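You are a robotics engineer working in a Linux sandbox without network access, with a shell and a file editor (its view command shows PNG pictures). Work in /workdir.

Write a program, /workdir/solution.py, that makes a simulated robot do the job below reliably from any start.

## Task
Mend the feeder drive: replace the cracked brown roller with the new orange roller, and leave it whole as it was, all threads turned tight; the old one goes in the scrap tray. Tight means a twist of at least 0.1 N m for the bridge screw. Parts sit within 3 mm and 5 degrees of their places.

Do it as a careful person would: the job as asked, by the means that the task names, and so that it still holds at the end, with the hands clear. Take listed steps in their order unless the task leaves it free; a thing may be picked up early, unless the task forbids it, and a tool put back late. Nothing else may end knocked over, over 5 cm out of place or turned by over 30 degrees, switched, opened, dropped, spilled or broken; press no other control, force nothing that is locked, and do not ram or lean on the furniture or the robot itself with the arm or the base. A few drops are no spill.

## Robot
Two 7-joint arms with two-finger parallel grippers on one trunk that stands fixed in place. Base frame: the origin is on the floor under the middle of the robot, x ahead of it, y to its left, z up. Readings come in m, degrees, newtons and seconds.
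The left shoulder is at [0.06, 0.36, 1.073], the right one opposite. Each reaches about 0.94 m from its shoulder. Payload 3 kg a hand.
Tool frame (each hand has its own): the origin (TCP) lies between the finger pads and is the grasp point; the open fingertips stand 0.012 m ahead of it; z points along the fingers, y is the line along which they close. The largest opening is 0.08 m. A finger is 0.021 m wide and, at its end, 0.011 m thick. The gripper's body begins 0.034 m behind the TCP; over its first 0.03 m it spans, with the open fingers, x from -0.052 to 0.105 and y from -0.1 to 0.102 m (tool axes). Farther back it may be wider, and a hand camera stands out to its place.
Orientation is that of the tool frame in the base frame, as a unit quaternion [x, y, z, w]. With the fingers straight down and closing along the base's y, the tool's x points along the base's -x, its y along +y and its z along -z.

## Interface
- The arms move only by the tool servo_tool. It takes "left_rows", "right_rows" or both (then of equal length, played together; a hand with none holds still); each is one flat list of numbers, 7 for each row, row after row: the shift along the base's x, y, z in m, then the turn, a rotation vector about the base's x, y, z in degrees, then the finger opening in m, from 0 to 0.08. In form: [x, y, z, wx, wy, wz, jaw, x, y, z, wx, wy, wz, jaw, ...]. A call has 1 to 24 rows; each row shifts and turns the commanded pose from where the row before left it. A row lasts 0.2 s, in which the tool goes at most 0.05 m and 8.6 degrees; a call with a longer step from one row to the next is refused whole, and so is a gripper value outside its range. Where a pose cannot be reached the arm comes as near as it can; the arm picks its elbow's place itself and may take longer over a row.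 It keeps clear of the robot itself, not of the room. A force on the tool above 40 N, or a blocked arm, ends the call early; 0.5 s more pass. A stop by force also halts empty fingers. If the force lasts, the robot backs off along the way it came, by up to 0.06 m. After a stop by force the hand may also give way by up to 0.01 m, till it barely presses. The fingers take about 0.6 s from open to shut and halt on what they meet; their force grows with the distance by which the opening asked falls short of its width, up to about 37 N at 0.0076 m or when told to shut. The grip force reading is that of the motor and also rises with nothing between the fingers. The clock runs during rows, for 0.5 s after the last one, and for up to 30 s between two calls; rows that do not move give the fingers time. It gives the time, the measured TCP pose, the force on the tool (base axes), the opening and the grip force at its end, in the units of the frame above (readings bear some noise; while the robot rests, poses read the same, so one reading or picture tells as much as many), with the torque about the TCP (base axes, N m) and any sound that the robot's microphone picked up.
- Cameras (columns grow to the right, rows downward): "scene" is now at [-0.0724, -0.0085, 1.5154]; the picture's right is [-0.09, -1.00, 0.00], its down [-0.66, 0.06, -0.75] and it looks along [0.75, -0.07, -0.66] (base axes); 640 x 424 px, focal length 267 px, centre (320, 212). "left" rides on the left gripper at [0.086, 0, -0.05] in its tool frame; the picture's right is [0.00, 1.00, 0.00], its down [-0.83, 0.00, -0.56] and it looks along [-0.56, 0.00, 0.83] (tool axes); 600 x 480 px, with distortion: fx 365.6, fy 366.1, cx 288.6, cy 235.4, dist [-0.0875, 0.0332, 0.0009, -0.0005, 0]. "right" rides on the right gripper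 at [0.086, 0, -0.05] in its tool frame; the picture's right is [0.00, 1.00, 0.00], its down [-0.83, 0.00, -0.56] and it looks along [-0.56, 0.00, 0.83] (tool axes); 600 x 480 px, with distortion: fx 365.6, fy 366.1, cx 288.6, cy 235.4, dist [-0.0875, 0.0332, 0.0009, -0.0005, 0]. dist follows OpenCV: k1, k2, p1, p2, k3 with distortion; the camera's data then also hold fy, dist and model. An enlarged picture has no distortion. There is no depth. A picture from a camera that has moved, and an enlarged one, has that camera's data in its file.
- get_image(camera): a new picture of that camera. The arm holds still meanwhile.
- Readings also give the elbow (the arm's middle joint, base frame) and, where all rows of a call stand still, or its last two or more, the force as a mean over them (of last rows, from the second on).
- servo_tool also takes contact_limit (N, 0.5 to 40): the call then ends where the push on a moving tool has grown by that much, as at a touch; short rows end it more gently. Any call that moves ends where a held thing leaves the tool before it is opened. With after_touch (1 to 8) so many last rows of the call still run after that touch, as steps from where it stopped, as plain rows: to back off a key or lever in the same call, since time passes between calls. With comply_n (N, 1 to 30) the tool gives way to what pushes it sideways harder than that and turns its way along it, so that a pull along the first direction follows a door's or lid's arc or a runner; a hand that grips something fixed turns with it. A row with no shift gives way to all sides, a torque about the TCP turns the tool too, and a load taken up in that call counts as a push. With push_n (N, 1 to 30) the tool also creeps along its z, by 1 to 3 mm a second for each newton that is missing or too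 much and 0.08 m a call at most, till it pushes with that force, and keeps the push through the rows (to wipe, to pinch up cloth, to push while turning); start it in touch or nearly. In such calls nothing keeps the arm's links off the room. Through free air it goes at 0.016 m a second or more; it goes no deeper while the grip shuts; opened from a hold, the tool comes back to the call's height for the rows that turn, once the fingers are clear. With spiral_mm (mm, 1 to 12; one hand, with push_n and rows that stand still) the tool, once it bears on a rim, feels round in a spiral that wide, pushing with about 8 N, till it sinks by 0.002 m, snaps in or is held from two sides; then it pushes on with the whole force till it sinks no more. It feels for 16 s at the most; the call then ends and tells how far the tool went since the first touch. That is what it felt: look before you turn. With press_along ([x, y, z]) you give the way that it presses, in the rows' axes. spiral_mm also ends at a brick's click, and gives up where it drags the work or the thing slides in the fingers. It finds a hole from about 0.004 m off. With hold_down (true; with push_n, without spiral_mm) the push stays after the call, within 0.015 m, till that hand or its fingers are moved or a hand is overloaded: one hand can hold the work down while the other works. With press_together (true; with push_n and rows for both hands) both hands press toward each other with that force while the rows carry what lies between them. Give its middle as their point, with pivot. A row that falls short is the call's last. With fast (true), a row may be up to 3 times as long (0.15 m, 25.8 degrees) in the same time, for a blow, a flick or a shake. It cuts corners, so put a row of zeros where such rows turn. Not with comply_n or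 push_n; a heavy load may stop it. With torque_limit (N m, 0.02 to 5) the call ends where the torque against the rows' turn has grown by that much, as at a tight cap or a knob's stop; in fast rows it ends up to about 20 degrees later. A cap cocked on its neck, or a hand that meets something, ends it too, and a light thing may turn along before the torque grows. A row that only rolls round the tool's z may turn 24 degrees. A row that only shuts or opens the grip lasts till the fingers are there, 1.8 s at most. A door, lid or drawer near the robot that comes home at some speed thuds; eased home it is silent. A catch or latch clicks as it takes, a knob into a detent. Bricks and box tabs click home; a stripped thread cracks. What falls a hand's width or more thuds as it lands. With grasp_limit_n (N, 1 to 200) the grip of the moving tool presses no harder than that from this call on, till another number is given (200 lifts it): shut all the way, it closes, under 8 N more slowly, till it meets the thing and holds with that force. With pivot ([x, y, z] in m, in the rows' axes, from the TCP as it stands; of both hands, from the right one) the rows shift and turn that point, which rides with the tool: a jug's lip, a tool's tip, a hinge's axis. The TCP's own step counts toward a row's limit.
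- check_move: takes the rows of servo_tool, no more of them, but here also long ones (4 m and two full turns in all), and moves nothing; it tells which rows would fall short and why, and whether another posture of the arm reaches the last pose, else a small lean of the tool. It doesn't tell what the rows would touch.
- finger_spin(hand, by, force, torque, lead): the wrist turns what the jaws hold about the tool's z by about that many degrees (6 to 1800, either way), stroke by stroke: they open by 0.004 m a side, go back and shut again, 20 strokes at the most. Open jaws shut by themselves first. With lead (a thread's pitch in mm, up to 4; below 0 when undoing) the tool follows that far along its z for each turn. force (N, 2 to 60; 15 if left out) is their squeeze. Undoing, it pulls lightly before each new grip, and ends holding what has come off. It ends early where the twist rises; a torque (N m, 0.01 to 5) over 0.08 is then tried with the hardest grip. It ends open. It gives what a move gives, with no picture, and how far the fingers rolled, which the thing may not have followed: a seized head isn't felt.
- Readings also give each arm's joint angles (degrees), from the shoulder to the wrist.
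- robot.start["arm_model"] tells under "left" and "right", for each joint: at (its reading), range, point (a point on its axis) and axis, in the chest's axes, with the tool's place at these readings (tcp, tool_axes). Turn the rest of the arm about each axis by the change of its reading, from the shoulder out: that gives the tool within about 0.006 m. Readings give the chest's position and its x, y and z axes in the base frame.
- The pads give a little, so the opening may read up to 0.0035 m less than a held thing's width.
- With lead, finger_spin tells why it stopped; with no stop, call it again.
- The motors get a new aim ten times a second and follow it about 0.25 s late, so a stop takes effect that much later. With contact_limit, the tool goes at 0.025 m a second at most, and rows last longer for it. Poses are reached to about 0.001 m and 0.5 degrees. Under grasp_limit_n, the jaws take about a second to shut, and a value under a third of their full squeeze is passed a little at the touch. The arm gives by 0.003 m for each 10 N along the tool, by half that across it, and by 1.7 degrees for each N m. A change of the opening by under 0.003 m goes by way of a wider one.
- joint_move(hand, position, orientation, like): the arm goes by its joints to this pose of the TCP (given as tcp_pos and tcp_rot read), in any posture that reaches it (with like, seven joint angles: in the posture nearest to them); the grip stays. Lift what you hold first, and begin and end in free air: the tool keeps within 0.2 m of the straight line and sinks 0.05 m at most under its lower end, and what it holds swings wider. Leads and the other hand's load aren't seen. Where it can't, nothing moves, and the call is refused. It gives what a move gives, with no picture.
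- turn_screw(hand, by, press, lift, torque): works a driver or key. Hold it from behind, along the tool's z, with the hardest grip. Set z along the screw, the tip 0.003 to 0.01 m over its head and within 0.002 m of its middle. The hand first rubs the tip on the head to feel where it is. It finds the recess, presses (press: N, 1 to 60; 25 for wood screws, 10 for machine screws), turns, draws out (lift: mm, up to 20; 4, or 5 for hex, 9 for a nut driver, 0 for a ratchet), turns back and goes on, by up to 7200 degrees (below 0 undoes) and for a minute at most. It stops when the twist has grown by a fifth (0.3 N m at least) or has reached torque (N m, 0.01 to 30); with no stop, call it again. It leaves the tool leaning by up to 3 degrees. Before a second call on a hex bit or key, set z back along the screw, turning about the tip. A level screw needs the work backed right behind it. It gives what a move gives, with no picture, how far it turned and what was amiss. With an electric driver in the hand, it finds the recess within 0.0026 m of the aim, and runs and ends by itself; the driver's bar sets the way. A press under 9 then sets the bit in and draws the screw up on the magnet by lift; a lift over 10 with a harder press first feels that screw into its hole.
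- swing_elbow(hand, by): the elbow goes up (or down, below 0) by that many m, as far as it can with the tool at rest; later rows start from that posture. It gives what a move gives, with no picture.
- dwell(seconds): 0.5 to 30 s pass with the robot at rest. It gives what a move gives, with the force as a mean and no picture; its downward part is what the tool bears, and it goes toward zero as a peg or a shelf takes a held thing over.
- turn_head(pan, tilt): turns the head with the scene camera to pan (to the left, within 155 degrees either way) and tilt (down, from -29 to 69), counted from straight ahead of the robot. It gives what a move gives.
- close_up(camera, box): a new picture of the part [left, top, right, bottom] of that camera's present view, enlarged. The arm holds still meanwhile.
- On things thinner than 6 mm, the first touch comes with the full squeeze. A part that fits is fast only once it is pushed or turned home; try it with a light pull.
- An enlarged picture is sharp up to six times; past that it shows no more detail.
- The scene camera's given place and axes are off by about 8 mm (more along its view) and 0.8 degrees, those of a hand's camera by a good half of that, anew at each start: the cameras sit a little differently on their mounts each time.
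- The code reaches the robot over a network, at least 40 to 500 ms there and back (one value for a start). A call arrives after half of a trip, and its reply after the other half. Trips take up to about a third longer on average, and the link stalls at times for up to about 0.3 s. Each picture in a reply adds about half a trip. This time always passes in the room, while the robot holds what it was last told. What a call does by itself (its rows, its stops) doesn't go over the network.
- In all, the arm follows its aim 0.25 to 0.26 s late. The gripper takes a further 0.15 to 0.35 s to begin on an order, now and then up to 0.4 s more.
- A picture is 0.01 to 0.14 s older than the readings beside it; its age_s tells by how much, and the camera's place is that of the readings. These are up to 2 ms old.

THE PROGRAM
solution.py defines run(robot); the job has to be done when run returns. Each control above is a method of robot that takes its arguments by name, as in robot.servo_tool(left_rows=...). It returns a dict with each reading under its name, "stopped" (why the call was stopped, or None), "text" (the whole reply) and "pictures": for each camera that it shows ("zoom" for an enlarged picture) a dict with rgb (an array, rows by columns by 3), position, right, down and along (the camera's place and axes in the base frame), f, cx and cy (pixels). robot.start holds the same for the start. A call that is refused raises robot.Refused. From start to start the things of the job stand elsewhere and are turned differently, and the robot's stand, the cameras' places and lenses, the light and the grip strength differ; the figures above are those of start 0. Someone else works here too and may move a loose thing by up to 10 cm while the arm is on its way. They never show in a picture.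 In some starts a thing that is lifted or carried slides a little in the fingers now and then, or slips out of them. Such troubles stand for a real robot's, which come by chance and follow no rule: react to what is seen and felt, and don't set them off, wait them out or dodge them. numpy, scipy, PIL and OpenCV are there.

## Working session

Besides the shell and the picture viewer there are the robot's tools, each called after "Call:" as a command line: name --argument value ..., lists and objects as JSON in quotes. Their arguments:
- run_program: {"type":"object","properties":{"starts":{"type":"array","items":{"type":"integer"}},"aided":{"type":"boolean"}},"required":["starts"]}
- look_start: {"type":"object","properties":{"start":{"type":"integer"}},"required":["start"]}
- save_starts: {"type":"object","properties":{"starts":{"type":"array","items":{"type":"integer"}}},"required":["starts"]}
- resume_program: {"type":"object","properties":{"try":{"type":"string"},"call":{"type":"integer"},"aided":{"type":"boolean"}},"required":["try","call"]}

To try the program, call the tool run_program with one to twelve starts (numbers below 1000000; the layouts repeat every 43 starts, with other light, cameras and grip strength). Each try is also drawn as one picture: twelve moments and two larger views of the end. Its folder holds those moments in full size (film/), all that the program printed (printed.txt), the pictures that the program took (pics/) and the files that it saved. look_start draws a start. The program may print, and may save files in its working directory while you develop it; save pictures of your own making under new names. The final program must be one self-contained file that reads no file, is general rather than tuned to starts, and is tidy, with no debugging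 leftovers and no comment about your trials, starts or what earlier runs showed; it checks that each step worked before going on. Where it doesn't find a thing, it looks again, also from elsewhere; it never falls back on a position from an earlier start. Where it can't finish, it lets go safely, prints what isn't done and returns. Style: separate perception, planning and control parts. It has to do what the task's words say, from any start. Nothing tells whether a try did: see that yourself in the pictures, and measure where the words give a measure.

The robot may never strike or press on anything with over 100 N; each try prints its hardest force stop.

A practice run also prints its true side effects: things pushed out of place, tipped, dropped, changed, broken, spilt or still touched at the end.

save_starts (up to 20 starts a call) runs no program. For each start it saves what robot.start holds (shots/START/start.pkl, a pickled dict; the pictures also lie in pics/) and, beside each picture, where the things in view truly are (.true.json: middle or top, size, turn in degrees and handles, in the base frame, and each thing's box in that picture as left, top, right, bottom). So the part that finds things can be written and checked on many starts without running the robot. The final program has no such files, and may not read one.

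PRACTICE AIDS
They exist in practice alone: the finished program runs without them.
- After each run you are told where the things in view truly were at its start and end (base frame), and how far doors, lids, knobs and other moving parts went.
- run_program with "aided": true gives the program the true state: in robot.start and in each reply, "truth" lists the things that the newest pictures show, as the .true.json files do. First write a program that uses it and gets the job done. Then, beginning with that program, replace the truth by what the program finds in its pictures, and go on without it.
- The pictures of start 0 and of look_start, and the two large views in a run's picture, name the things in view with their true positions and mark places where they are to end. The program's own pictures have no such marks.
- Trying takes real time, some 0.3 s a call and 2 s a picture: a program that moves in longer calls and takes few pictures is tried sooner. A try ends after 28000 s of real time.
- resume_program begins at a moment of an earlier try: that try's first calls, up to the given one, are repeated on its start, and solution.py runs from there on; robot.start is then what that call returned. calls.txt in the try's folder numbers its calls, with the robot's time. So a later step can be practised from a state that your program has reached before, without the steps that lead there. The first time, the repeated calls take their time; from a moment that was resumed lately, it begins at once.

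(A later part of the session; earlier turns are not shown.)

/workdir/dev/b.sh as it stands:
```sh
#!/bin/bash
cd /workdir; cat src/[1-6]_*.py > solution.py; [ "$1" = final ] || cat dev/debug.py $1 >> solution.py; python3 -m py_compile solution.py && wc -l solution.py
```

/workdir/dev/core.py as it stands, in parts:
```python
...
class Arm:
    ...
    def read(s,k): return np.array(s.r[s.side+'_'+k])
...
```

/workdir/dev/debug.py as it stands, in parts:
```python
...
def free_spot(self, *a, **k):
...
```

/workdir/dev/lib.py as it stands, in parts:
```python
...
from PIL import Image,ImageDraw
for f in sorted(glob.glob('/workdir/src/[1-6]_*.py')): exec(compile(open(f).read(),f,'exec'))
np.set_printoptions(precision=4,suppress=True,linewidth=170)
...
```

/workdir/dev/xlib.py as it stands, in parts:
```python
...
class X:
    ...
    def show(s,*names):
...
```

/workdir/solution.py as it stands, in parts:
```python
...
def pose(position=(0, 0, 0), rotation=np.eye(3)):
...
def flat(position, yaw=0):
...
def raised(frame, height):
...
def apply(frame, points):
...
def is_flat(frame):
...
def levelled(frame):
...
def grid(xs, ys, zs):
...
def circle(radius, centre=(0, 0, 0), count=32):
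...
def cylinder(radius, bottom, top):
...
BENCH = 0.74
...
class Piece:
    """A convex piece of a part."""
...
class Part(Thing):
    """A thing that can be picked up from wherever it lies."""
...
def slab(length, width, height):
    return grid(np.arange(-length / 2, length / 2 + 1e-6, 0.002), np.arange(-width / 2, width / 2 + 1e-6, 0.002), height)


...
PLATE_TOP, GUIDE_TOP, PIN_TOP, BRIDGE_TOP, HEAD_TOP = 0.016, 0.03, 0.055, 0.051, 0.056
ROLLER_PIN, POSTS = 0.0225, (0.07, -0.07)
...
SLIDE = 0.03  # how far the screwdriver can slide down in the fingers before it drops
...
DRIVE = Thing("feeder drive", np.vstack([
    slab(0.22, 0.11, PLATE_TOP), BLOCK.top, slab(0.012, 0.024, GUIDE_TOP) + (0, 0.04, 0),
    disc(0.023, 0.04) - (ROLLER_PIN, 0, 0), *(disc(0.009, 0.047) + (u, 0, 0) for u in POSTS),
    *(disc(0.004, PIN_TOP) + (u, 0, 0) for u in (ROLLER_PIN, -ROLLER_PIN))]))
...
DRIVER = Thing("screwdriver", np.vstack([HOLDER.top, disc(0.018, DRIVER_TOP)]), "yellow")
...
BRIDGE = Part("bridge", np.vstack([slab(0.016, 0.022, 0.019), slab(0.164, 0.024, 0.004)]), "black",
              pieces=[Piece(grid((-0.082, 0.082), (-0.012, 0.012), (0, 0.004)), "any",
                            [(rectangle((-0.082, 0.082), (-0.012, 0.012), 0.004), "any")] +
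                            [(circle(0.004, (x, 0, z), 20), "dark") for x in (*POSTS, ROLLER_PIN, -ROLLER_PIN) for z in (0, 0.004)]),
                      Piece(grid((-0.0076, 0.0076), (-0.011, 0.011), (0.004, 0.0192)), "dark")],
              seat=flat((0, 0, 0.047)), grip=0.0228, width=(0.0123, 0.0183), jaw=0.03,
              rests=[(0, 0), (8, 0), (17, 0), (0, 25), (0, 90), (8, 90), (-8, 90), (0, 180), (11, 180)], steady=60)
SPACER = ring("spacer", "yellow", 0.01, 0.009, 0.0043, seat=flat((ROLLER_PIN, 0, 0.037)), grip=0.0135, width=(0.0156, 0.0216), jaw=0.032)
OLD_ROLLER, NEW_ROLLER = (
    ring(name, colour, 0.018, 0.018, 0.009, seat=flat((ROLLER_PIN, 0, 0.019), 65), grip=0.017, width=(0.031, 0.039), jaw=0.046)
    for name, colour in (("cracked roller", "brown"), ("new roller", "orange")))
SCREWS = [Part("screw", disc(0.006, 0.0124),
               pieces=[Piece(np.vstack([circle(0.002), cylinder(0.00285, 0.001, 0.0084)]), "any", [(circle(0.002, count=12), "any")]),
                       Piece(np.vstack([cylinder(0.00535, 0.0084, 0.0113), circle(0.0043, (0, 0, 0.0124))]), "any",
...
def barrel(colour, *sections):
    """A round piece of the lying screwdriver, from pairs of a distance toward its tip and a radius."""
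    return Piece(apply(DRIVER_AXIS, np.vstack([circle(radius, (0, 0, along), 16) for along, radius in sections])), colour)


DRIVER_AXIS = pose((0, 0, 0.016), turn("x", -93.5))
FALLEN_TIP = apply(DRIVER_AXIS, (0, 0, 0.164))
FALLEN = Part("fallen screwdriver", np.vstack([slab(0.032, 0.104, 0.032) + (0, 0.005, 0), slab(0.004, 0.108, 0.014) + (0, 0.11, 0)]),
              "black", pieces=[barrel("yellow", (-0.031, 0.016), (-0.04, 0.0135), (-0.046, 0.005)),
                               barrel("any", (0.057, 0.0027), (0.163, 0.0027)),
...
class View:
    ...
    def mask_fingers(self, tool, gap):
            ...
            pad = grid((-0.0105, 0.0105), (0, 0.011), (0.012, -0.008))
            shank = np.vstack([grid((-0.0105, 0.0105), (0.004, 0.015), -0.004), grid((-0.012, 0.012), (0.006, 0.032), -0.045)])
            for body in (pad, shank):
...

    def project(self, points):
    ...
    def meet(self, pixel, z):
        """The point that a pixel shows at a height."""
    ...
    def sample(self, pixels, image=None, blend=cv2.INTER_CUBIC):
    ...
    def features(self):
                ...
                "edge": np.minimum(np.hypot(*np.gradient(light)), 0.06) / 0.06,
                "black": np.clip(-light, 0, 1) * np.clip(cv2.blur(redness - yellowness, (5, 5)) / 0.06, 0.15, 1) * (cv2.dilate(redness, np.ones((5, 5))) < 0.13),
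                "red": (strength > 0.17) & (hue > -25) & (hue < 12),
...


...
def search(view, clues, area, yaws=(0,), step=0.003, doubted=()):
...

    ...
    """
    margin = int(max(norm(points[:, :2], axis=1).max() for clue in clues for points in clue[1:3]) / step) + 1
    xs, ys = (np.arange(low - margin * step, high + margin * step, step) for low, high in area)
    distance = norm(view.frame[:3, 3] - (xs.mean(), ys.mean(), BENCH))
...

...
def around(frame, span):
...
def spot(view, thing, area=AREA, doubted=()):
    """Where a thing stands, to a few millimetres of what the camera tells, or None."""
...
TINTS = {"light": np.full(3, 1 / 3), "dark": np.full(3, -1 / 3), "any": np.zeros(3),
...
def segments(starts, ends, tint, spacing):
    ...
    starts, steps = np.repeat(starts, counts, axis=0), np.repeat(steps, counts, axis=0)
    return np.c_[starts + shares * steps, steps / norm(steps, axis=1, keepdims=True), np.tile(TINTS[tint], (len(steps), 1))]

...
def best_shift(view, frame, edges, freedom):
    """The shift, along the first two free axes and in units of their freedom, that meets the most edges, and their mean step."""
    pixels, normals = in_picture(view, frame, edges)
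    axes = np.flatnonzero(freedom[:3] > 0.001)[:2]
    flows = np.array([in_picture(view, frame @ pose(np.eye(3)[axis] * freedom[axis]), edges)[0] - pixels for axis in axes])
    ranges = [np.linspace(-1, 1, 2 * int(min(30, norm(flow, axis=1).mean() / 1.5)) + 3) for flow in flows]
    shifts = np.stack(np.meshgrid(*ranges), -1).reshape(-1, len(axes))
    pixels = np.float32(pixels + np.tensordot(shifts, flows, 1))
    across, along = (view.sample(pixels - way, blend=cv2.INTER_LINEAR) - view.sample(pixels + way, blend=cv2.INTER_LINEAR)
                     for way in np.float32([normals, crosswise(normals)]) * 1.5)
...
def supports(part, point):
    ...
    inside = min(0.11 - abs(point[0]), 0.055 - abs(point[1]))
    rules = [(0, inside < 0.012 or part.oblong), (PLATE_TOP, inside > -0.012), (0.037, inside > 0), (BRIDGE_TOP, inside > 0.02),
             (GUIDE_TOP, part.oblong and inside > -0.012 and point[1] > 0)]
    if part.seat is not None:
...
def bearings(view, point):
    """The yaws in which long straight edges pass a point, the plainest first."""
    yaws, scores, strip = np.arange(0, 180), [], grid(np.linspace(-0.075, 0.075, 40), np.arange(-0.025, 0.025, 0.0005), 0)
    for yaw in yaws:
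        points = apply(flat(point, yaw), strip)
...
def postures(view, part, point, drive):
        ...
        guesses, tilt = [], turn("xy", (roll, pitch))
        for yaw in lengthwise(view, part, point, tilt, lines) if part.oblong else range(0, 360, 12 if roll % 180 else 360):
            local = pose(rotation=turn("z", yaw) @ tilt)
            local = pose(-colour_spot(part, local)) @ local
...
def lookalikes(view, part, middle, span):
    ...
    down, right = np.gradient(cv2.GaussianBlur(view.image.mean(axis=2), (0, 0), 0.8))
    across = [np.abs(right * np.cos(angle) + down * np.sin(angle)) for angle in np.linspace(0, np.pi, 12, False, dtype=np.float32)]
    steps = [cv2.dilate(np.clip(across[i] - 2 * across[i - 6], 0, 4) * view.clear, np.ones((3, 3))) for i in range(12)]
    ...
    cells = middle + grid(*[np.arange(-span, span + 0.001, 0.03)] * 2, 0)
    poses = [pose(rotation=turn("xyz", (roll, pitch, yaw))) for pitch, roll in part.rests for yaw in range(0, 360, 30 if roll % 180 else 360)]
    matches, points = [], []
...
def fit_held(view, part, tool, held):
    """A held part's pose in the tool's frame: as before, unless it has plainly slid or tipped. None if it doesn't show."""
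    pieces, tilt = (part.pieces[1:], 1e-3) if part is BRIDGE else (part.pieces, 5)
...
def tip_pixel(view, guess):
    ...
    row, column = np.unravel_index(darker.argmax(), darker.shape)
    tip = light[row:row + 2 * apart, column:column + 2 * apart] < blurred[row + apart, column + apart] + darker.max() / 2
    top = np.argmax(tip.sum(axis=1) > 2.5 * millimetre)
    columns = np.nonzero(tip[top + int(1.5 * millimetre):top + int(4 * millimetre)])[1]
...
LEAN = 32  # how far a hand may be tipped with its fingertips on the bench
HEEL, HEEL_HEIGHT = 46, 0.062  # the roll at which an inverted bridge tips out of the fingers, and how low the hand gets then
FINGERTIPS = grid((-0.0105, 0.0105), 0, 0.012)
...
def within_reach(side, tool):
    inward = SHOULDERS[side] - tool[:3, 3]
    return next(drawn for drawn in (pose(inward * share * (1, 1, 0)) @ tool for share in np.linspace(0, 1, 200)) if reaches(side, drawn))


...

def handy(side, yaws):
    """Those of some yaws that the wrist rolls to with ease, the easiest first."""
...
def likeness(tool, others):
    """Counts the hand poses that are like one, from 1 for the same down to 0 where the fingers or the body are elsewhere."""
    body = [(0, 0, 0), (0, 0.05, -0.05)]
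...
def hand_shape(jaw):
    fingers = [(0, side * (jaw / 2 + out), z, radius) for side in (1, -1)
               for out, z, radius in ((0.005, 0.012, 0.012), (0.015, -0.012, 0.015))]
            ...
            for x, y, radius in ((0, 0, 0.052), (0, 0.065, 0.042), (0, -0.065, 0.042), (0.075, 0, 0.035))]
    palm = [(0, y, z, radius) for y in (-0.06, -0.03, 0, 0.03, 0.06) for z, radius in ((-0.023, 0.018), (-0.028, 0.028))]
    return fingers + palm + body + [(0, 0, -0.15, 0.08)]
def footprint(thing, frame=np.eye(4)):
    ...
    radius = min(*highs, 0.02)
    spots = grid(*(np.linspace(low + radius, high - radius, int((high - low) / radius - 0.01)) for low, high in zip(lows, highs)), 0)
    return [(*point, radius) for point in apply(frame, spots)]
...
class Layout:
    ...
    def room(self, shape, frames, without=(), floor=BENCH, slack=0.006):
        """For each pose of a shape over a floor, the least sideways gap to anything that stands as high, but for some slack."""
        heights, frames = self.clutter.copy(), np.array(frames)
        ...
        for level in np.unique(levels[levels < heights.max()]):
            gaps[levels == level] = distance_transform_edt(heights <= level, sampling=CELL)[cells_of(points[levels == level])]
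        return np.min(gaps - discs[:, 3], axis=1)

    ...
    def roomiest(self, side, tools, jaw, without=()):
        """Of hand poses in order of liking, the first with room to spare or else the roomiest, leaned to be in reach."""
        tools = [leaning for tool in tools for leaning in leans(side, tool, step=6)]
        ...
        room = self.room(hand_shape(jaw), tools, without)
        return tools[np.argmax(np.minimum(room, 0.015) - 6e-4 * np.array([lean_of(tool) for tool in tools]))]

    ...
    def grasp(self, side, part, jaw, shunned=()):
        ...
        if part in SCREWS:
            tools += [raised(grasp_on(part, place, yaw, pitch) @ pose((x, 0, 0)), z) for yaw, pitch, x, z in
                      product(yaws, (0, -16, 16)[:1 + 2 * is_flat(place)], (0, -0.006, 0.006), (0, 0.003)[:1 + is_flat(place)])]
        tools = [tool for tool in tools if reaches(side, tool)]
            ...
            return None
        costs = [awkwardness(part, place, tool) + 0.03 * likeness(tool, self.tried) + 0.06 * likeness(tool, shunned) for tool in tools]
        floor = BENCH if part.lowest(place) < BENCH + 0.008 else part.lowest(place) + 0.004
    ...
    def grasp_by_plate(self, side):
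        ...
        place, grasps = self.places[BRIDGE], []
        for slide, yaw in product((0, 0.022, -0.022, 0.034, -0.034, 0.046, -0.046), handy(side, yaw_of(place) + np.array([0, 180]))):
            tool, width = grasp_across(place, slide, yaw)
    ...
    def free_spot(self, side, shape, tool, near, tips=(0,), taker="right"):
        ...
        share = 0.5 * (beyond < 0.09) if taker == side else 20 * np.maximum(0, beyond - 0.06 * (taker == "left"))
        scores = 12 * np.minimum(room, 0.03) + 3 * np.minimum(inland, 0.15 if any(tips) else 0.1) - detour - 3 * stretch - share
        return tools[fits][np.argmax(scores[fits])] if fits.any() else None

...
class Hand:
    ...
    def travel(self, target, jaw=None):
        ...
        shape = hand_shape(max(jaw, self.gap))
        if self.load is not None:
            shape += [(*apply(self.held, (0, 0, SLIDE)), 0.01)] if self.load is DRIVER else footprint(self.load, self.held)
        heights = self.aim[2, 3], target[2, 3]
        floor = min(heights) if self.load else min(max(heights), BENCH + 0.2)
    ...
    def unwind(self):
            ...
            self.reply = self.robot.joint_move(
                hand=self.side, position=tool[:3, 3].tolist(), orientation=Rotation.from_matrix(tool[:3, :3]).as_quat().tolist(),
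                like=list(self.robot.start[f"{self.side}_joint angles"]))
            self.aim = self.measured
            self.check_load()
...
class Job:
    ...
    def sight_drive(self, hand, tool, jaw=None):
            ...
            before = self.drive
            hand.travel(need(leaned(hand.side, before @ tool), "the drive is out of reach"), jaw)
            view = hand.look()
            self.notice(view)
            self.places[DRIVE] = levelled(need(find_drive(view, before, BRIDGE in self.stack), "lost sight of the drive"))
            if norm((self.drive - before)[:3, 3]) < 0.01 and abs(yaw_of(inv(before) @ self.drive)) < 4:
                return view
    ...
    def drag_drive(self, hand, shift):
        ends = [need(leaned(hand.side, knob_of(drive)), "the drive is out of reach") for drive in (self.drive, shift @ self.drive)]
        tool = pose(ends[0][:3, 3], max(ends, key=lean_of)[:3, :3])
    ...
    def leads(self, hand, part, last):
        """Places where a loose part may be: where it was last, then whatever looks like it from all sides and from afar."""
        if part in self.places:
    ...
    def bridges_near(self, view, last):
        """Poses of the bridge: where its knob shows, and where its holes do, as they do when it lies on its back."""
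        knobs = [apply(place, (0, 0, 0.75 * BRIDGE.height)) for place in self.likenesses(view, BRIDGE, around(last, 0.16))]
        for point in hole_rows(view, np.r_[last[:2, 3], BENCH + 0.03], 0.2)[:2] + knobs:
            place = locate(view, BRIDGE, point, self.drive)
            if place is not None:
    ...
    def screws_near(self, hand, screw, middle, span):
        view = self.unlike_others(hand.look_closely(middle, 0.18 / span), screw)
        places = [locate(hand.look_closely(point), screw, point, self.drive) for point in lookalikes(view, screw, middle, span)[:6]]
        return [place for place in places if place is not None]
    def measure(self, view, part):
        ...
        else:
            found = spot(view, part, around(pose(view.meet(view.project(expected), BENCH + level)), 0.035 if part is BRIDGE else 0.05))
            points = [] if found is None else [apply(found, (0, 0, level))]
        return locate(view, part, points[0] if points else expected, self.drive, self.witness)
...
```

```bash
cd /workdir; cat -n src/6_job.py | sed -n 360,720p
```

```text
   360	            if tool is None or len(blind) > 1:
   361	                break
   362	            hand.travel(self.layout.above(hand.side, jaw, raised(tool, 0.15 if part is FALLEN else 0.05)), jaw)
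   363	            before = self.places[part]
   364	            view = hand.look_closely(apply(before, part.waist)) if part in SCREWS else hand.look()
   365	            found = self.measure(view, part)
   366	            if found is None:
   367	                blind.append(tool)
   368	                continue
   369	            self.places[part], self.witness = found, view
   370	            if agree(part, found, before):
   371	                return True
   372	        return False
   373	
   374	    def find(self, hand, part, jaw):
   375	        """Looks for a loose part, and leaves the open hand over it. Tells whether it is found."""
   376	        last, self.witness = self.places.get(part, flat((*hand.aim[:2, 3], BENCH))), None
   377	        for self.places[part] in self.leads(hand, part, last):
   378	            if self.close_in(hand, part, jaw):
   379	                if sum(norm(apply(self.places[part], part.waist) - miss) < 0.008 for miss in self.misses) < 2:
   380	                    return True
   381	        self.places[part] = last
   382	        return False
   383	
   384	    def other(self, hand):
   385	        return self.left if hand is self.right else self.right
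   386	
   387	    def grab(self, hand, part):
   388	        """Finds a loose part and lifts it. Tells whether it is found."""
   389	        jaw = part.jaw + 0.01
   390	        self.other(hand).park()
   391	        if not self.find(hand, part, jaw):
   392	            return False
   393	        place, far = self.places[part], f"the {part.name} is out of reach"
   394	        by_plate = part is BRIDGE and (is_inverted(place) or len(self.layout.tried) % 4 > 1)
   395	        tool, jaw = need(self.layout.grasp_by_plate(hand.side), far) if by_plate else (need(self.layout.grasp(hand.side, part, jaw), far), jaw)
   396	        self.layout.tried.append(tool)
   397	        hand.travel(self.layout.above(hand.side, jaw, raised(tool, 0.025)), jaw)
   398	        hand.descend(tool, part, min(0.011, overlap(part, place, tool) - 0.003))
   399	        hand.grip(0)
   400	        if hand.gap < 0.002:
   401	            self.misses.append(apply(place, part.waist))
   402	        hand.check_grip(part.name, part.width if is_flat(place) and not by_plate else (0.002, jaw))
   403	        hand.lift(part, held_as(part, place, hand.actual), 0.012)
   404	        del self.places[part]
   405	        self.doubted, self.misses, self.layout.tried = [], [], []
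   406	        return True
   407	
   408	    def pick_up(self, hand, part):
   409	        """Picks up a loose part. If it isn't within the hand's reach, the other hand brings it there."""
   410	        if self.grab(hand, part):
   411	            return
   412	        self.doubted = []
   413	        if self.grab(self.other(hand), part):
   414	            self.lay_down(self.other(hand))
   415	            if self.grab(hand, part):
   416	                return
   417	        raise Lost(f"can't find the {part.name}")
   418	
   419	    def pick_up_upright(self, hand, part):
   420	        """Picks up a part, after standing it up if it has toppled."""
   421	        for _ in range(6):
   422	            self.pick_up(hand, part)
   423	            if lean_of(hand.held) < 4 and not is_across(part, hand.held):
   424	                return
   425	            self.lay_down(hand)
   426	        raise Setback(f"the {part.name} won't stand up")
   427	
   428	    def lay_down(self, hand):
   429	        """Stands the held part on a free spot, where the hand that needs it next can take it.
   430	
   431	        One that will topple is put where the hand can lean the other way to take it again.
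   432	        """
   433	        part, tool = hand.load, setting_down(hand.load, hand.held)
   434	        if is_across(part, hand.held):
   435	            return self.lay_bridge_open(hand, tool)
   436	        taker = "left" if part is OLD_ROLLER and (hand is self.left or lean_of(hand.held) < 4) else "right"
   437	        shape = hand_shape(part.jaw + 0.01) + footprint(part, hand.held)
   438	        tips = -pitch_of(tool) * np.arange(3 if lean_of(hand.held) > LEAN + part.steady else 2)
   439	        tool = need(self.layout.free_spot(hand.side, shape, tool, hand.aim, set(tips), taker), "no room on the bench")
   440	        hand.travel(raised(tool, 0.024))
   441	        hand.feel(raised(tool, -0.006), 5)
   442	        if hand.aim[2, 3] - tool[2, 3] > 0.006:
   443	            self.layout.block(tool, 0.03)
   444	            raise Setback(f"something is in the way of the {part.name}")
   445	        hand.release(part.jaw)
   446	        self.places[part] = flat((*apply(tool @ hand.held, part.waist)[:2], BENCH), yaw_of(tool @ hand.held))
   447	        hand.move(raised(hand.aim, 0.04), rest=0)
   448	
   449	    def lay_bridge_open(self, hand, tool):
   450	        """Lays the bridge, held by its plate, where its knob is easy to get at. If it is on its back, tips it out there."""
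   451	        beside = [(*apply(inv(tool), (0, y, BENCH)), 0.035) for y in (-0.04, 0.04)]
   452	        shape = hand_shape(0.04) + footprint(BRIDGE, hand.held) + beside
   453	        tool = need(self.layout.free_spot(hand.side, shape, tool, hand.aim), "no room on the bench")
   454	        hand.move(at_height(hand.aim, max(hand.aim[2, 3], tool[2, 3] + 0.03)), rest=0)
   455	        hand.travel(raised(tool, 0.03))
   456	        hand.feel(raised(tool, -0.004 * is_flat(tool)), 3)
   457	        place = hand.actual @ hand.held
   458	        hand.release(hand.gap + 0.012)
   459	        self.places[BRIDGE] = flat((*place[:2, 3], BENCH), yaw_of(place))
   460	        hand.move(raised(hand.aim, 0.05), 0.01, rest=0)
   461	
   462	    def unseat(self, part):
   463	        """Draws a pinched part off its pin or out of its hole."""
   464	        hand = self.right
   465	        hand.lift(part, held_as(part, self.drive @ part.seat, hand.actual), 0.004)
   466	        if part in self.stack:
   467	            self.stack.remove(part)
   468	        hand.feel(raised(hand.aim, part.mouth - part.seat[2, 3] + 0.004), 10)
   469	
   470	    def feel_for(self, part):
   471	        """A small part may have dropped back on its seat, where it hardly shows: feels for it, and lays it on the bench."""
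   472	        hand, lost_at, grasp = self.right, self.right.aim, raised(self.drive @ part.seat @ grasp_of(part), 0.001)
   473	        if part in self.stack or part in self.places or part not in (SPACER, *SCREWS):
   474	            return
   475	        hand.travel(raised(grasp, 0.05), SPACER.jaw)
   476	        hand.feel(grasp, 5)
   477	        if hand.aim[2, 3] - grasp[2, 3] < 0.003:
   478	            hand.grip(0)
   479	        found = part.width[0] < hand.gap < part.width[1]
   480	        if found and part in SCREWS and self.screw_holds(0.004):
   481	            self.stack.append(part)
   482	        else:
   483	            self.turned[part] = 0
   484	            if found:
   485	                self.unseat(part)
   486	                return self.lay_down(hand)
   487	        hand.grip(SPACER.jaw)
   488	        hand.move(raised(hand.aim, 0.04), rest=0)
   489	        hand.travel(lost_at)
   490	
   491	    def take_off(self, part):
   492	        hand, grasp = self.right, part.seat @ grasp_of(part)
   493	        self.feel_for(part)
   494	        if part in self.stack:
   495	            if part in SCREWS:
   496	                self.undo(part)
   497	                self.stack.remove(part)
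   498	            self.sight_drive(hand, at_height(grasp, 0.115 if BRIDGE in self.stack else 0.09), part.jaw)
   499	            hand.move(raised(self.drive @ grasp, 0.03), rest=0)
   500	            hand.descend(self.drive @ grasp, part)
   501	            hand.pinch(part.name, part.width)
   502	            self.unseat(part)
   503	        else:
   504	            self.pick_up_upright(hand, part)
   505	        self.lay_down(hand)
   506	
   507	    def put_on(self, part):
   508	        hand = self.right
   509	        self.feel_for(part)
   510	        if part in self.stack:
   511	            return
   512	        self.pick_up_upright(hand, part)
   513	        over_pin, hover = part.mouth - part.seat[2, 3], 0.022 if part is BRIDGE else 0.012
   514	        view = self.sight_drive(hand, raised(part.seat, over_pin + hover) @ inv(hand.held))
   515	        hand.held = need(fit_held(view, part, hand.aim, hand.held), f"the {part.name} has shifted in the fingers")
   516	        if lean_of(hand.held) > 8:
   517	            raise Setback(f"the {part.name} has tipped in the fingers")
   518	        for seated in tries(self.drive @ part.seat @ inv(hand.held), (0.0014, 0.001), 0.0017, 18):
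   519	            hand.trim(raised(seated, over_pin + 0.003))
   520	            hand.feel(raised(seated, -0.004), 7, 0.003, comply_n=2)
   521	            if hand.aim[2, 3] - seated[2, 3] < min(0.003, over_pin / 2):
   522	                hand.release(part.jaw)
   523	                self.stack.append(part)
   524	                return hand.move(raised(hand.aim, 0.04), 0.01, rest=0)
   525	            hand.feel(at_height(hand.aim, seated[2, 3] + over_pin + 0.003), 10, comply_n=2)
   526	        raise Setback(f"the {part.name} doesn't go on its pin")
   527	
   528	    def over_tray(self, height):
   529	        self.left.travel(need(self.layout.over("left", TRAY, height, OLD_ROLLER.jaw), "the tray is out of reach"))
   530	
   531	    def look_into_tray(self):
   532	        """Measures where the tray is; tells whether the cracked roller lies in it."""
   533	        self.over_tray(0.12)
   534	        view = self.left.look()
   535	        self.places[TRAY] = need(spot(view, TRAY, around(self.places[TRAY], 0.13)), "the tray isn't where it was")
   536	        return holds_roller(view, self.places[TRAY])
   537	
   538	    def scrap_old_roller(self):
   539	        hand = self.left
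   540	        if OLD_ROLLER not in self.places:
   541	            lost_at = hand.aim
   542	            if self.look_into_tray():
   543	                return hand.park()
   544	            hand.travel(lost_at)
   545	        self.pick_up(hand, OLD_ROLLER)
   546	        self.look_into_tray()
   547	        self.over_tray(0.05)
   548	        hand.feel(at_height(hand.aim, BENCH + OLD_ROLLER.grip), 4)
   549	        hand.release(OLD_ROLLER.jaw)
   550	        if not self.look_into_tray():
   551	            raise Setback("the cracked roller isn't in the tray")
   552	        hand.park()
   553	
   554	    # ---- The screwdriver
   555	
   556	    def sight_driver(self):
   557	        """Measures where the screwdriver stands in its holder, after standing it there if it has fallen."""
   558	        hand = self.right
   559	        for _ in range(4):
   560	            before = self.places[DRIVER] = self.places.pop(HOLDER, self.places.get(DRIVER))
   561	            tool = need(self.layout.over("right", DRIVER, DRIVER_GRIP, 0.06), "the screwdriver is out of reach")
   562	            hand.travel(raised(tool, 0.06), 0.06)
   563	            view = hand.look()
   564	            found = find_cap(view, before)
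   565	            if found is None:
   566	                self.places[HOLDER] = self.places.pop(DRIVER)
   567	                self.note_holder(view)
   568	                self.retrieve_driver()
   569	            else:
   570	                self.places[DRIVER] = found
   571	                if norm((found - before)[:3, 3]) < 0.01:
   572	                    return pose(apply(found, (0, 0, DRIVER_GRIP)), tool[:3, :3])
   573	        raise Setback("the screwdriver doesn't stand in its holder")
   574	
   575	    def note_holder(self, view):
   576	        found = find_holder(view, self.places[HOLDER])
   577	        if found is not None:
   578	            self.places[HOLDER] = found
   579	
   580	    def take_driver(self):
   581	        hand, tool = self.right, self.sight_driver()
   582	        hand.move(raised(tool, 0.045), rest=0)
   583	        hand.descend(tool, DRIVER)
   584	        hand.pinch(DRIVER.name, HANDLE_WIDTH)
   585	        self.holster_yaw = hand.yaw
   586	        self.places[HOLDER] = self.places.pop(DRIVER)
   587	        hand.load, hand.held = DRIVER, pose((0, 0, DRIVER_GRIP - 0.003))
   588	        hand.feel(raised(tool, HOLDER_TOP + SLIDE + 0.01), 15, 0.005, comply_n=3)
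   589	        if hand.gap < HANDLE_WIDTH[0] and self.holster_driver(raised(tool, 0.02)):
   590	            raise Setback("the screwdriver slid in the fingers")
   591	
   592	    def measure_tip(self):
   593	        """Finds the tip in the tool's frame: its depth by a touch on the bare bench, its direction from the camera."""
   594	        hand = self.right
   595	        length = hand.held[2, 3]
   596	        bare = [(x, 0, length, 0.012) for x in (0, -0.02, -0.04)] + hand_shape(0.03)
   597	        tool = need(self.layout.free_spot("right", bare, upright((0, 0, BENCH + length), 0), hand.aim), "no room on the bench")
   598	        hand.travel(raised(tool, SLIDE))
   599	        if not hand.feel(raised(tool, -0.015), 3, 0.002):
   600	            raise Setback("the screwdriver's tip doesn't reach the bench")
   601	        hand.held[2, 3] = hand.height
   602	        hand.move(raised(hand.aim, 0.015), rest=2)
   603	        hand.aim = hand.actual
   604	        guess, camera = apply(hand.aim, hand.held[:3, 3]), hand.mount[:3, 3]
   605	        view = hand.look_closely(guess)
   606	        ray = hand.aim[:3, :3].T @ view.ray(need(tip_pixel(view, guess), "can't see the screwdriver's tip"))
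   607	        hand.held = pose(camera + ray * (hand.held[2, 3] - camera[2]) / ray[2])
   608	        hand.move(raised(hand.aim, 0.015), rest=0)
   609	        return hand.held[:3, 3]
   610	
   611	    def ready_driver(self):
   612	        """Has the screwdriver in the hand, gripped anew if it has slid off its handle. Returns its tip."""
   613	        hand = self.right
   614	        for _ in range(3):
   615	            if hand.load is not DRIVER:
   616	                self.take_driver()
   617	            tip = self.measure_tip()
   618	            if hand.gap > HANDLE_WIDTH[0]:
   619	                return tip
   620	            self.return_driver()
   621	        raise Setback("the screwdriver keeps sliding in the fingers")
   622	
   623	    def tighten_screws(self):
   624	        for screw in SCREWS:
   625	            if screw not in self.stack:
   626	                self.return_driver()
   627	                self.put_in(screw)
   628	            for _ in range(5):
   629	                if screw not in self.tight:
   630	                    self.tighten(screw)
   631	            if screw not in self.tight:
   632	                self.stack.remove(screw)
   633	                raise Setback("a screw doesn't get tight")
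   634	
   635	    def tighten(self, screw):
   636	        """One stroke: the tip drops into the recess as it turns, and goes on in small steps till the twist is there."""
   637	        hand, u, pressing = self.right, screw.seat[0, 3], {"push_n": 10, "hold_down": True}
   638	        tip = self.ready_driver()
   639	        self.sight_drive(hand, axis_upright(tip, (u, 0, 0.075), 110))
   640	        hand.move(axis_upright(tip, apply(self.drive, (u, 0, HEAD_TOP + 0.008)), 130))
   641	        hand.trim(raised(hand.aim, -0.005))
   642	        hand.play([hand.row()] * 6, **pressing)
   643	        hand.play(hand.rows_to_roll(-110, step=8), torque_limit=0.2, **pressing)
   644	        for _ in range(10):
   645	            hand.play(hand.rows_to_roll(-6) + [hand.row()] * 3, **pressing)
   646	            if hand.reading("moment")[2] > TWIST:
   647	                self.tight.add(screw)
   648	                break
   649	        hand.play(hand.rows_to_roll(3) + [hand.row()] * 2, **pressing)
   650	        if hand.feel(raised(hand.aim, 0.015), 16, 0.005):
   651	            raise Setback("the screwdriver sticks in the screw")
   652	
   653	    def holster_driver(self, bottom):
   654	        """Lowers the held screwdriver into its holder, toward a pose of the hand. Tells whether it went in."""
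   655	        hand = self.right
   656	        for tool in tries(bottom, (0.0025, 0.0025), 0.003, 20):
   657	            hand.move(at_height(tool, hand.aim[2, 3]))
   658	            over = hand.aim
   659	            hand.feel(tool, 7, comply_n=2)
   660	            if hand.aim[2, 3] - tool[2, 3] < 0.02:
   661	                hand.release(0.06)
   662	                self.places[DRIVER] = self.places.pop(HOLDER)
   663	                hand.move(hand.aim @ pose((0, 0, -0.06)), rest=0)
   664	                return True
   665	            hand.feel(at_height(hand.aim, over[2, 3]), 15, comply_n=3)
   666	        return False
   667	
   668	    def retrieve_driver(self):
   669	        """Takes the fallen screwdriver across its handle, and tips the hand to stand it in its holder."""
   670	        hand, hole = self.right, self.places[HOLDER][:3, 3]
   671	        self.pick_up(hand, FALLEN)
   672	        for _ in range(3):
   673	            if hand.gap < 0.02 or apply(hand.held, FALLEN_TIP)[2] < 0 or not is_flat(hand.aim @ hand.held):
   674	                self.lay_down(hand)
   675	                self.pick_up(hand, FALLEN)
   676	        tip = apply(hand.held, FALLEN_TIP)
   677	        yaw = heading(hole - SHOULDERS["right"]) - 50 + 180 * (tip[0] < 0)  # aslant to the arm, as the wrist needs
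   678	        bottom = axis_upright(tip, hole + (0, 0, 0.02), yaw)
   679	        aloft = within_reach("right", upright((*bottom[:2, 3], BENCH + 0.32), yaw))
   680	        hand.travel(aloft)
   681	        hand.move(raised(bottom, HOLDER_TOP))
   682	        stands = self.holster_driver(bottom)
   683	        hand.move(raised(hand.aim, 0.06))
   684	        hand.move(aloft)
   685	        if not stands:
   686	            raise Setback("the screwdriver doesn't go into its holder")
   687	
   688	    def return_driver(self):
   689	        hand = self.right
   690	        if hand.load is DRIVER:
   691	            in_holder = axis_upright(self.measure_tip(), (0, 0, -0.002), self.holster_yaw)
   692	            hand.travel(raised(self.places[HOLDER] @ in_holder, HOLDER_TOP + 0.025) @ pose((0, 0.035, 0)))
   693	            self.note_holder(hand.look())
   694	            bottom = self.places[HOLDER] @ in_holder
   695	            if not self.holster_driver(bottom):
   696	                raise Setback("the screwdriver doesn't go into its holder")
   697	        self.sight_driver()
   698	
   699	
   700	def run(robot):
   701	    Job(robot).run()
```

```bash
cd /workdir; cp -r src dev/src_072b; cat > /tmp/wrap.py <<'EOF'
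import ast, glob
def whole(): return "".join(open(f).read() for f in sorted(glob.glob("/workdir/src/[1-6]_*.py")))
before = ast.dump(ast.parse(whole()))
def sub(f, a, b):
    f = glob.glob(f"/workdir/src/{f}_*.py")[0]
    s = open(f).read(); assert s.count(a) == 1, (f, a, s.count(a)); open(f, "w").write(s.replace(a, b))
def brk(f, a, b, n):
    """break the line between a and b, indent n"""
    sub(f, a + " " + b, a + "\n" + " " * n + b)
brk(2, "length / 2 + 1e-6, 0.002),", "np.arange(-width", 16)
brk(2, '[(circle(0.004, (x, 0, z), 20), "dark")', "for x in", 29)
brk(2, "seat=flat((ROLLER_PIN, 0, 0.037)),", "grip=0.0135", 14)
brk(2, "seat=flat((ROLLER_PIN, 0, 0.019), 65),", "grip=0.017", 9)
brk(2, 'cylinder(0.00285, 0.001, 0.0084)]), "any",', "[(circle(0.002, count", 29)
sub(2, """    return Piece(apply(DRIVER_AXIS, np.vstack([circle(radius, (0, 0, along), 16) for along, radius in sections])), colour)""",
"""    return Piece(apply(DRIVER_AXIS, np.vstack([circle(radius, (0, 0, along), 16) for along, radius in sections])),
                 colour)""")
sub(2, """FALLEN = Part("fallen screwdriver", np.vstack([slab(0.032, 0.104, 0.032) + (0, 0.005, 0), slab(0.004, 0.108, 0.014) + (0, 0.11, 0)]),""",
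"""FALLEN = Part("fallen screwdriver",
              np.vstack([slab(0.032, 0.104, 0.032) + (0, 0.005, 0), slab(0.004, 0.108, 0.014) + (0, 0.11, 0)]),""")
brk(3, "(0.004, 0.015), -0.004),", "grid((-0.012", 31)
sub(3, """                "black": np.clip(-light, 0, 1) * np.clip(cv2.blur(redness - yellowness, (5, 5)) / 0.06, 0.15, 1) * (cv2.dilate(redness, np.ones((5, 5))) < 0.13),""",
"""                "black": (np.clip(-light, 0, 1) * np.clip(cv2.blur(redness - yellowness, (5, 5)) / 0.06, 0.15, 1) *
                          (cv2.dilate(redness, np.ones((5, 5))) < 0.13)),""")
brk(3, "norm(steps, axis=1, keepdims=True),", "np.tile(TINTS", 17)
sub(3, "    flows = np.array([in_picture(view, frame @ pose(np.eye(3)[axis] * freedom[axis]), edges)[0] - pixels for axis in axes])",
"    flows = np.array([in_picture(view, frame @ pose(np.eye(3)[axis] * freedom[axis]), edges)[0] - pixels\n                      for axis in axes])")
brk(3, "view.sample(pixels - way, blend=cv2.INTER_LINEAR) -", "view.sample(pixels + way", 21)
sub(3, """(PLATE_TOP, inside > -0.012), (0.037, inside > 0), (BRIDGE_TOP, inside > 0.02),
             (GUIDE_TOP""", """(PLATE_TOP, inside > -0.012), (0.037, inside > 0),
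             (BRIDGE_TOP, inside > 0.02), (GUIDE_TOP""")
sub(3, "    yaws, scores, strip = np.arange(0, 180), [], grid(np.linspace(-0.075, 0.075, 40), np.arange(-0.025, 0.025, 0.0005), 0)",
"    yaws, scores, strip = np.arange(0, 180), [], grid(np.linspace(-0.075, 0.075, 40),\n                                                      np.arange(-0.025, 0.025, 0.0005), 0)")
brk(3, "down * np.sin(angle))", "for angle in np.linspace", 14)
brk(3, '(roll, pitch, yaw)))', "for pitch, roll in part.rests", 13)
brk(4, "for share in np.linspace(0, 1, 200))", "if reaches", 16)
sub(4, "    fingers = [(0, side", "    fingers = [(0, side")
brk(4, "for y in (-0.06, -0.03, 0, 0.03, 0.06)", "for z, radius", 12)
brk(4, "int((high - low) / radius - 0.01))", "for low, high", 19)
sub(4, """            gaps[levels == level] = distance_transform_edt(heights <= level, sampling=CELL)[cells_of(points[levels == level])]""",
"""            gaps[levels == level] = distance_transform_edt(heights <= level, sampling=CELL)[
                cells_of(points[levels == level])]""")
brk(4, "0.06 * likeness(tool, shunned)", "for tool in tools]", 17)
brk(4, "0.046, -0.046),", "handy(side", 34)
assert ast.dump(ast.parse(whole())) == before

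# ---- these change the tree a little (names for sub-expressions, shorter doc strings)
sub(3, '"""The shift, along the first two free axes and in units of their freedom, that meets the most edges, and their mean step."""',
 '"""The shift that meets the most edges, along the first two free axes in units of their freedom, and their step."""')
sub(3, """    yaws, scores, strip = np.arange(0, 180), [], grid(np.linspace(-0.075, 0.075, 40),
                                                      np.arange(-0.025, 0.025, 0.0005), 0)""",
"""    yaws, scores = np.arange(0, 180), []
    strip = grid(np.linspace(-0.075, 0.075, 40), np.arange(-0.025, 0.025, 0.0005), 0)""")
sub(3, """        for yaw in lengthwise(view, part, point, tilt, lines) if part.oblong else range(0, 360, 12 if roll % 180 else 360):
""", """        yaws = lengthwise(view, part, point, tilt, lines) if part.oblong else range(0, 360, 12 if roll % 180 else 360)
        for yaw in yaws:
""")
sub(3, '''"""A held part's pose in the tool's frame: as before, unless it has plainly slid or tipped. None if it doesn't show."""''',
 '''"""A held part's pose in the tool's frame, as before unless it has plainly slid or tipped; None if unseen."""''')
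sub(3, """    tip = light[row:row + 2 * apart, column:column + 2 * apart] < blurred[row + apart, column + apart] + darker.max() / 2
""", """    threshold = blurred[row + apart, column + apart] + darker.max() / 2
    tip = light[row:row + 2 * apart, column:column + 2 * apart] < threshold
""")
sub(4, """HEEL, HEEL_HEIGHT = 46, 0.062  # the roll at which an inverted bridge tips out of the fingers, and how low the hand gets then""",
 """HEEL, HEEL_HEIGHT = 46, 0.062  # the roll at which an inverted bridge tips out of the fingers; the hand's height then""")
sub(4, """    return next(drawn for drawn in (pose(inward * share * (1, 1, 0)) @ tool for share in np.linspace(0, 1, 200))
                if reaches(side, drawn))""", """    drawn_in = (pose(inward * share * (1, 1, 0)) @ tool for share in np.linspace(0, 1, 200))
    return next(nearer for nearer in drawn_in if reaches(side, nearer))""")
sub(4, '"""Counts the hand poses that are like one, from 1 for the same down to 0 where the fingers or the body are elsewhere."""',
 '"""Counts the hand poses that are like one: each from 1 if the same down to 0 if fingers or body are elsewhere."""')
sub(4, '"""For each pose of a shape over a floor, the least sideways gap to anything that stands as high, but for some slack."""',
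 '"""For each pose of a shape over a floor, the least sideways gap to what stands as high, but for some slack."""')
sub(4, """            gaps[levels == level] = distance_transform_edt(heights <= level, sampling=CELL)[
                cells_of(points[levels == level])]""", """            distances = distance_transform_edt(heights <= level, sampling=CELL)
            gaps[levels == level] = distances[cells_of(points[levels == level])]""")
sub(4, '"""Of hand poses in order of liking, the first with room to spare or else the roomiest, leaned to be in reach."""',
 '"""Of hand poses in order of liking, the first with room to spare or else the roomiest, leaned into reach."""')
sub(4, """            tools += [raised(grasp_on(part, place, yaw, pitch) @ pose((x, 0, 0)), z) for yaw, pitch, x, z in
                      product(yaws, (0, -16, 16)[:1 + 2 * is_flat(place)], (0, -0.006, 0.006), (0, 0.003)[:1 + is_flat(place)])]""",
"""            pitches, rises = ((0, -16, 16), (0, 0.003)) if is_flat(place) else ((0,), (0,))
            tools += [raised(grasp_on(part, place, yaw, pitch) @ pose((x, 0, 0)), z)
                      for yaw, pitch, x, z in product(yaws, pitches, (0, -0.006, 0.006), rises)]""")
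sub(4, """        scores = 12 * np.minimum(room, 0.03) + 3 * np.minimum(inland, 0.15 if any(tips) else 0.1) - detour - 3 * stretch - share
""", """        safety = 12 * np.minimum(room, 0.03) + 3 * np.minimum(inland, 0.15 if any(tips) else 0.1)
        scores = safety - detour - 3 * stretch - share
""")
sub(5, """        if self.load is not None:
            shape += [(*apply(self.held, (0, 0, SLIDE)), 0.01)] if self.load is DRIVER else footprint(self.load, self.held)
""", """        if self.load is DRIVER:
            shape.append((*apply(self.held, (0, 0, SLIDE)), 0.01))
        elif self.load is not None:
            shape += footprint(self.load, self.held)
""")
sub(5, """                hand=self.side, position=tool[:3, 3].tolist(), orientation=Rotation.from_matrix(tool[:3, :3]).as_quat().tolist(),
                like=""", """                hand=self.side, position=tool[:3, 3].tolist(),
                orientation=Rotation.from_matrix(tool[:3, :3]).as_quat().tolist(),
                like=""")
sub(6, """            self.places[DRIVE] = levelled(need(find_drive(view, before, BRIDGE in self.stack), "lost sight of the drive"))
""", """            found = need(find_drive(view, before, BRIDGE in self.stack), "lost sight of the drive")
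            self.places[DRIVE] = levelled(found)
""")
brk(6, '"the drive is out of reach")', "for drive in", 16)
sub(6, '"""Places where a loose part may be: where it was last, then whatever looks like it from all sides and from afar."""',
 '"""Places where a loose part may be: where it was, then whatever looks like it from all sides and from afar."""')
sub(6, """        knobs = [apply(place, (0, 0, 0.75 * BRIDGE.height)) for place in self.likenesses(view, BRIDGE, around(last, 0.16))]
""", """        knobs = [apply(place, (0, 0, 0.75 * BRIDGE.height))
                 for place in self.likenesses(view, BRIDGE, around(last, 0.16))]
""")
brk(6, "screw, point, self.drive)", "for point in lookalikes", 18)
sub(6, """            found = spot(view, part, around(pose(view.meet(view.project(expected), BENCH + level)), 0.035 if part is BRIDGE else 0.05))
""", """            middle = pose(view.meet(view.project(expected), BENCH + level))
            found = spot(view, part, around(middle, 0.035 if part is BRIDGE else 0.05))
""")
sub(6, """        tool, jaw = need(self.layout.grasp_by_plate(hand.side), far) if by_plate else (need(self.layout.grasp(hand.side, part, jaw), far), jaw)
""", """        if by_plate:
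            tool, jaw = need(self.layout.grasp_by_plate(hand.side), far)
        else:
            tool = need(self.layout.grasp(hand.side, part, jaw), far)
""")
sub(6, '"""Lays the bridge, held by its plate, where its knob is easy to get at. If it is on its back, tips it out there."""',
 '"""Lays the bridge, held by its plate, where its knob is easy to get at. One on its back is tipped out there."""')
sub(6, '"""A small part may have dropped back on its seat, where it hardly shows: feels for it, and lays it on the bench."""',
 '"""A small part may have dropped back on its seat, where it hardly shows: feels for it, and lays it aside."""')
sub(6, """        tool = need(self.layout.free_spot("right", bare, upright((0, 0, BENCH + length), 0), hand.aim), "no room on the bench")
""", """        tool = upright((0, 0, BENCH + length), 0)
        tool = need(self.layout.free_spot("right", bare, tool, hand.aim), "no room on the bench")
""")
EOF
python3 /tmp/wrap.py; awk 'length>120 {print FILENAME":"FNR": "length": "$0}' src/*.py; dev/b.sh; cat dev/debug.py; python3 -m pyflakes solution.py 2>&1 | head
```

```text
2219 solution.py


# ---- development only
import pickle, sys, traceback
np.set_printoptions(precision=4, suppress=True, linewidth=170)
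_LOG = open('log.txt', 'w')
_print = print
def log(*a):
    _LOG.write(' '.join(str(x) for x in a) + '\n'); _LOG.flush()
def print(*a):
    log('!!!', *a); _print(*a)
def _who():
    return '.'.join([f.name for f in traceback.extract_stack()[:-2] if (f.name in vars(Job) and f.name not in ('run','attempt')) or f.name in ('travel','feel','grip','roll','move')][-3:])
_state = {'n': 0, 'truth': {}, 'job': None}
def _truth(r):
    for t in r.get('truth') or []:
        if 'centre' in t: _state['truth'].setdefault(t['name'], []); 
    return '; '.join('%s %s %s/%s' % (t['name'].split()[-1][:6] + t['name'][0], np.round(np.array(t['centre']) * 1e3).astype(int).tolist(), t.get('yaw'), t.get('tilt')) for t in r.get('truth') or [] if 'centre' in t and not any(k in t['name'] for k in ('leaflet', 'sprocket', 'radio')))
class _Spy:
    def __init__(s, robot): s._r = robot; s.start = robot.start; s.Refused = robot.Refused
    def __getattr__(s, name):
        def call(**k):
            r = getattr(s._r, name)(**k); _state['n'] += 1
            side = 'left' if 'left_rows' in k or k.get('camera') == 'left' else 'right'
            extra = [l for l in r['text'].split('\n') if not l.startswith(('left_', 'right_', 'chest', 'head', 't:', 'left joints', 'right joints', 'truth', 'stops so far', 'picture'))]
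            if name == 'servo_tool':
                M = pose(r[side + '_tcp_pos'], Rotation.from_quat(r[side + '_tcp_rot']).as_matrix())
                log(_state['n'], side[0], _who(), 't%.0f' % r['t'], np.round(M[:3, 3] * 1e3, 1), 'y%.0f/%.1f' % (hand_yaw(side, M), lean_of(M)), 'F', r[side + '_wrist_force'], 'Mz', r[side + '_moment'][2], 'g', r[side + '_finger_gap'], 'j%.0f,%.0f,%.0f' % tuple(r[side + '_joint angles'][:3]), ' | '.join(extra).replace("; the commanded pose now lies on the row's line, as far along as the tool got", '').replace('the force on the tool changed by as much as was asked', 'touch'))
                if 'push_n' in k or 'torque_limit' in k: log('      T:', _truth(r))
            else:
                log(_state['n'], name, k.get('camera'), _who()); log('      T:', _truth(r))
                j = _state['job']
                if j and k.get('camera') in ('left', 'right'):
                    h = getattr(j, side); _state.setdefault('meta', {})[_state['n']] = dict(aim=h.aim.copy(), mount=h.mount.copy(), gap=h.gap, measured=h.measured, who=_who(), held=h.held, load=h.load and h.load.name, places={t.name + ('2' if t is SCREWS[1] else ''): f for t, f in j.places.items()}, stack=[p.name for p in j.stack], truth=r.get('truth'))
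                    pickle.dump(_state['meta'], open('meta.pkl', 'wb'))
            return r
        return call
_fit, _search = fit, search
def fit(view, guess, edges, freedom):
    T, q = _fit(view, guess, edges, freedom)
    if not _quiet and sys._getframe(1).f_code.co_name not in ('fit_pads', '<listcomp>') and sys._getframe(2).f_code.co_name != 'fit_pads': log('      fit', sys._getframe(2 if sys._getframe(1).f_code.co_name == 'best_fit' else 1).f_code.co_name, np.round(T[:3, 3] * 1e3, 1), 'y%.1f/%.1f q%.2f' % (yaw_of(T), tilt_of(T), q), 'd', np.round((inv(guess) @ T)[:3, 3] * 1e3, 1))
    return T, q
_register = Hand.register
def register(self, picture):
    _register(self, picture); log('      mount', self.side, np.round(self.mount[:3, 3] * 1e3, 1), np.round(Rotation.from_matrix(self.mount[:3, :3]).as_euler('xyz', degrees=True), 2))
Hand.register = register
_locate = locate
def locate(view, part, *a):
    global _quiet
    _quiet = True; T = _locate(view, part, *a); _quiet = False
    log('      locate', part.name, None if T is None else (np.round(apply(T, (0, 0, part.height / 2)) * 1e3, 1), 'y%.0f/%.0f q%.2f' % (yaw_of(T), tilt_of(T), _fit(view, T, part_edges(view, T, part.pieces), (.002, .002, 1e-5, 1e-5, 1e-5, 1e-5))[1]))); return T
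_quiet = False
def search(view, clues, *a, **k):
    T, q = _search(view, clues, *a, **k); log('      search', clues[0][0], np.round(T[:3, 3] * 1e3), 'y%.0f q%.2f' % (yaw_of(T), q)); return T, q
_THINGS = {t.name: t for t in globals().values() if isinstance(t, Thing)}
class _P(pickle.Pickler):
    def persistent_id(s, o): return o.name if isinstance(o, Thing) else '#robot' if isinstance(o, _Spy) else None
class _U(pickle.Unpickler):
    def persistent_load(s, k): return _state['robot'] if k == '#robot' else _THINGS[k]
    def find_class(s, m, n): return globals()[n] if n in ('Job', 'Hand', 'Layout', 'View') else super().find_class(m, n)
_attempt = Job.attempt
def attempt(self, name, step):
    log('=====', _state['n'], name); return _attempt(self, name, step)
Job.attempt = attempt
def run(robot):
    _state['robot'] = robot = _Spy(robot); _state['job'] = job = Job(robot); job.run()
_free = Layout.free_spot
def free_spot(self, *a, **k):
    np.save('clutter.npy', self.clutter); return _free(self, *a, **k)
Layout.free_spot = free_spot
import time as _time
_T0 = _time.time(); _CAP = 1400
_picture = Hand.picture
def _capped(f):
    def g(self, *a, **k):
        if _time.time() - _state.setdefault('t0', _time.time()) > _CAP: print('TIME CAP'); raise _Cap()
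        return f(self, *a, **k)
    return g
class _Cap(BaseException): pass
Hand.picture = _capped(Hand.picture); Hand.look_closely = _capped(Hand.look_closely)
def run(robot):
    _state['t0'] = _time.time(); _state['robot'] = robot = _Spy(robot); _state['job'] = job = Job(robot)
    try: job.run()
    except _Cap: pass
    _print('real %.0f s, calls %d' % (_time.time() - _state['t0'], _state['n']))
_find_holder = find_holder
def find_holder(view, near):
    T = _find_holder(view, near); s, d = holes(view, apply(near, (0, 0, HOLDER_TOP))); k = norm(s[:, :2] - near[:2, 3], axis=1) < .03
    log('      holder', np.round(near[:2, 3] * 1e3, 1), np.round(s[k, :2] * 1e3, 1).tolist(), np.round(d[k], 2)); return T
python3.13: No module named pyflakes
```

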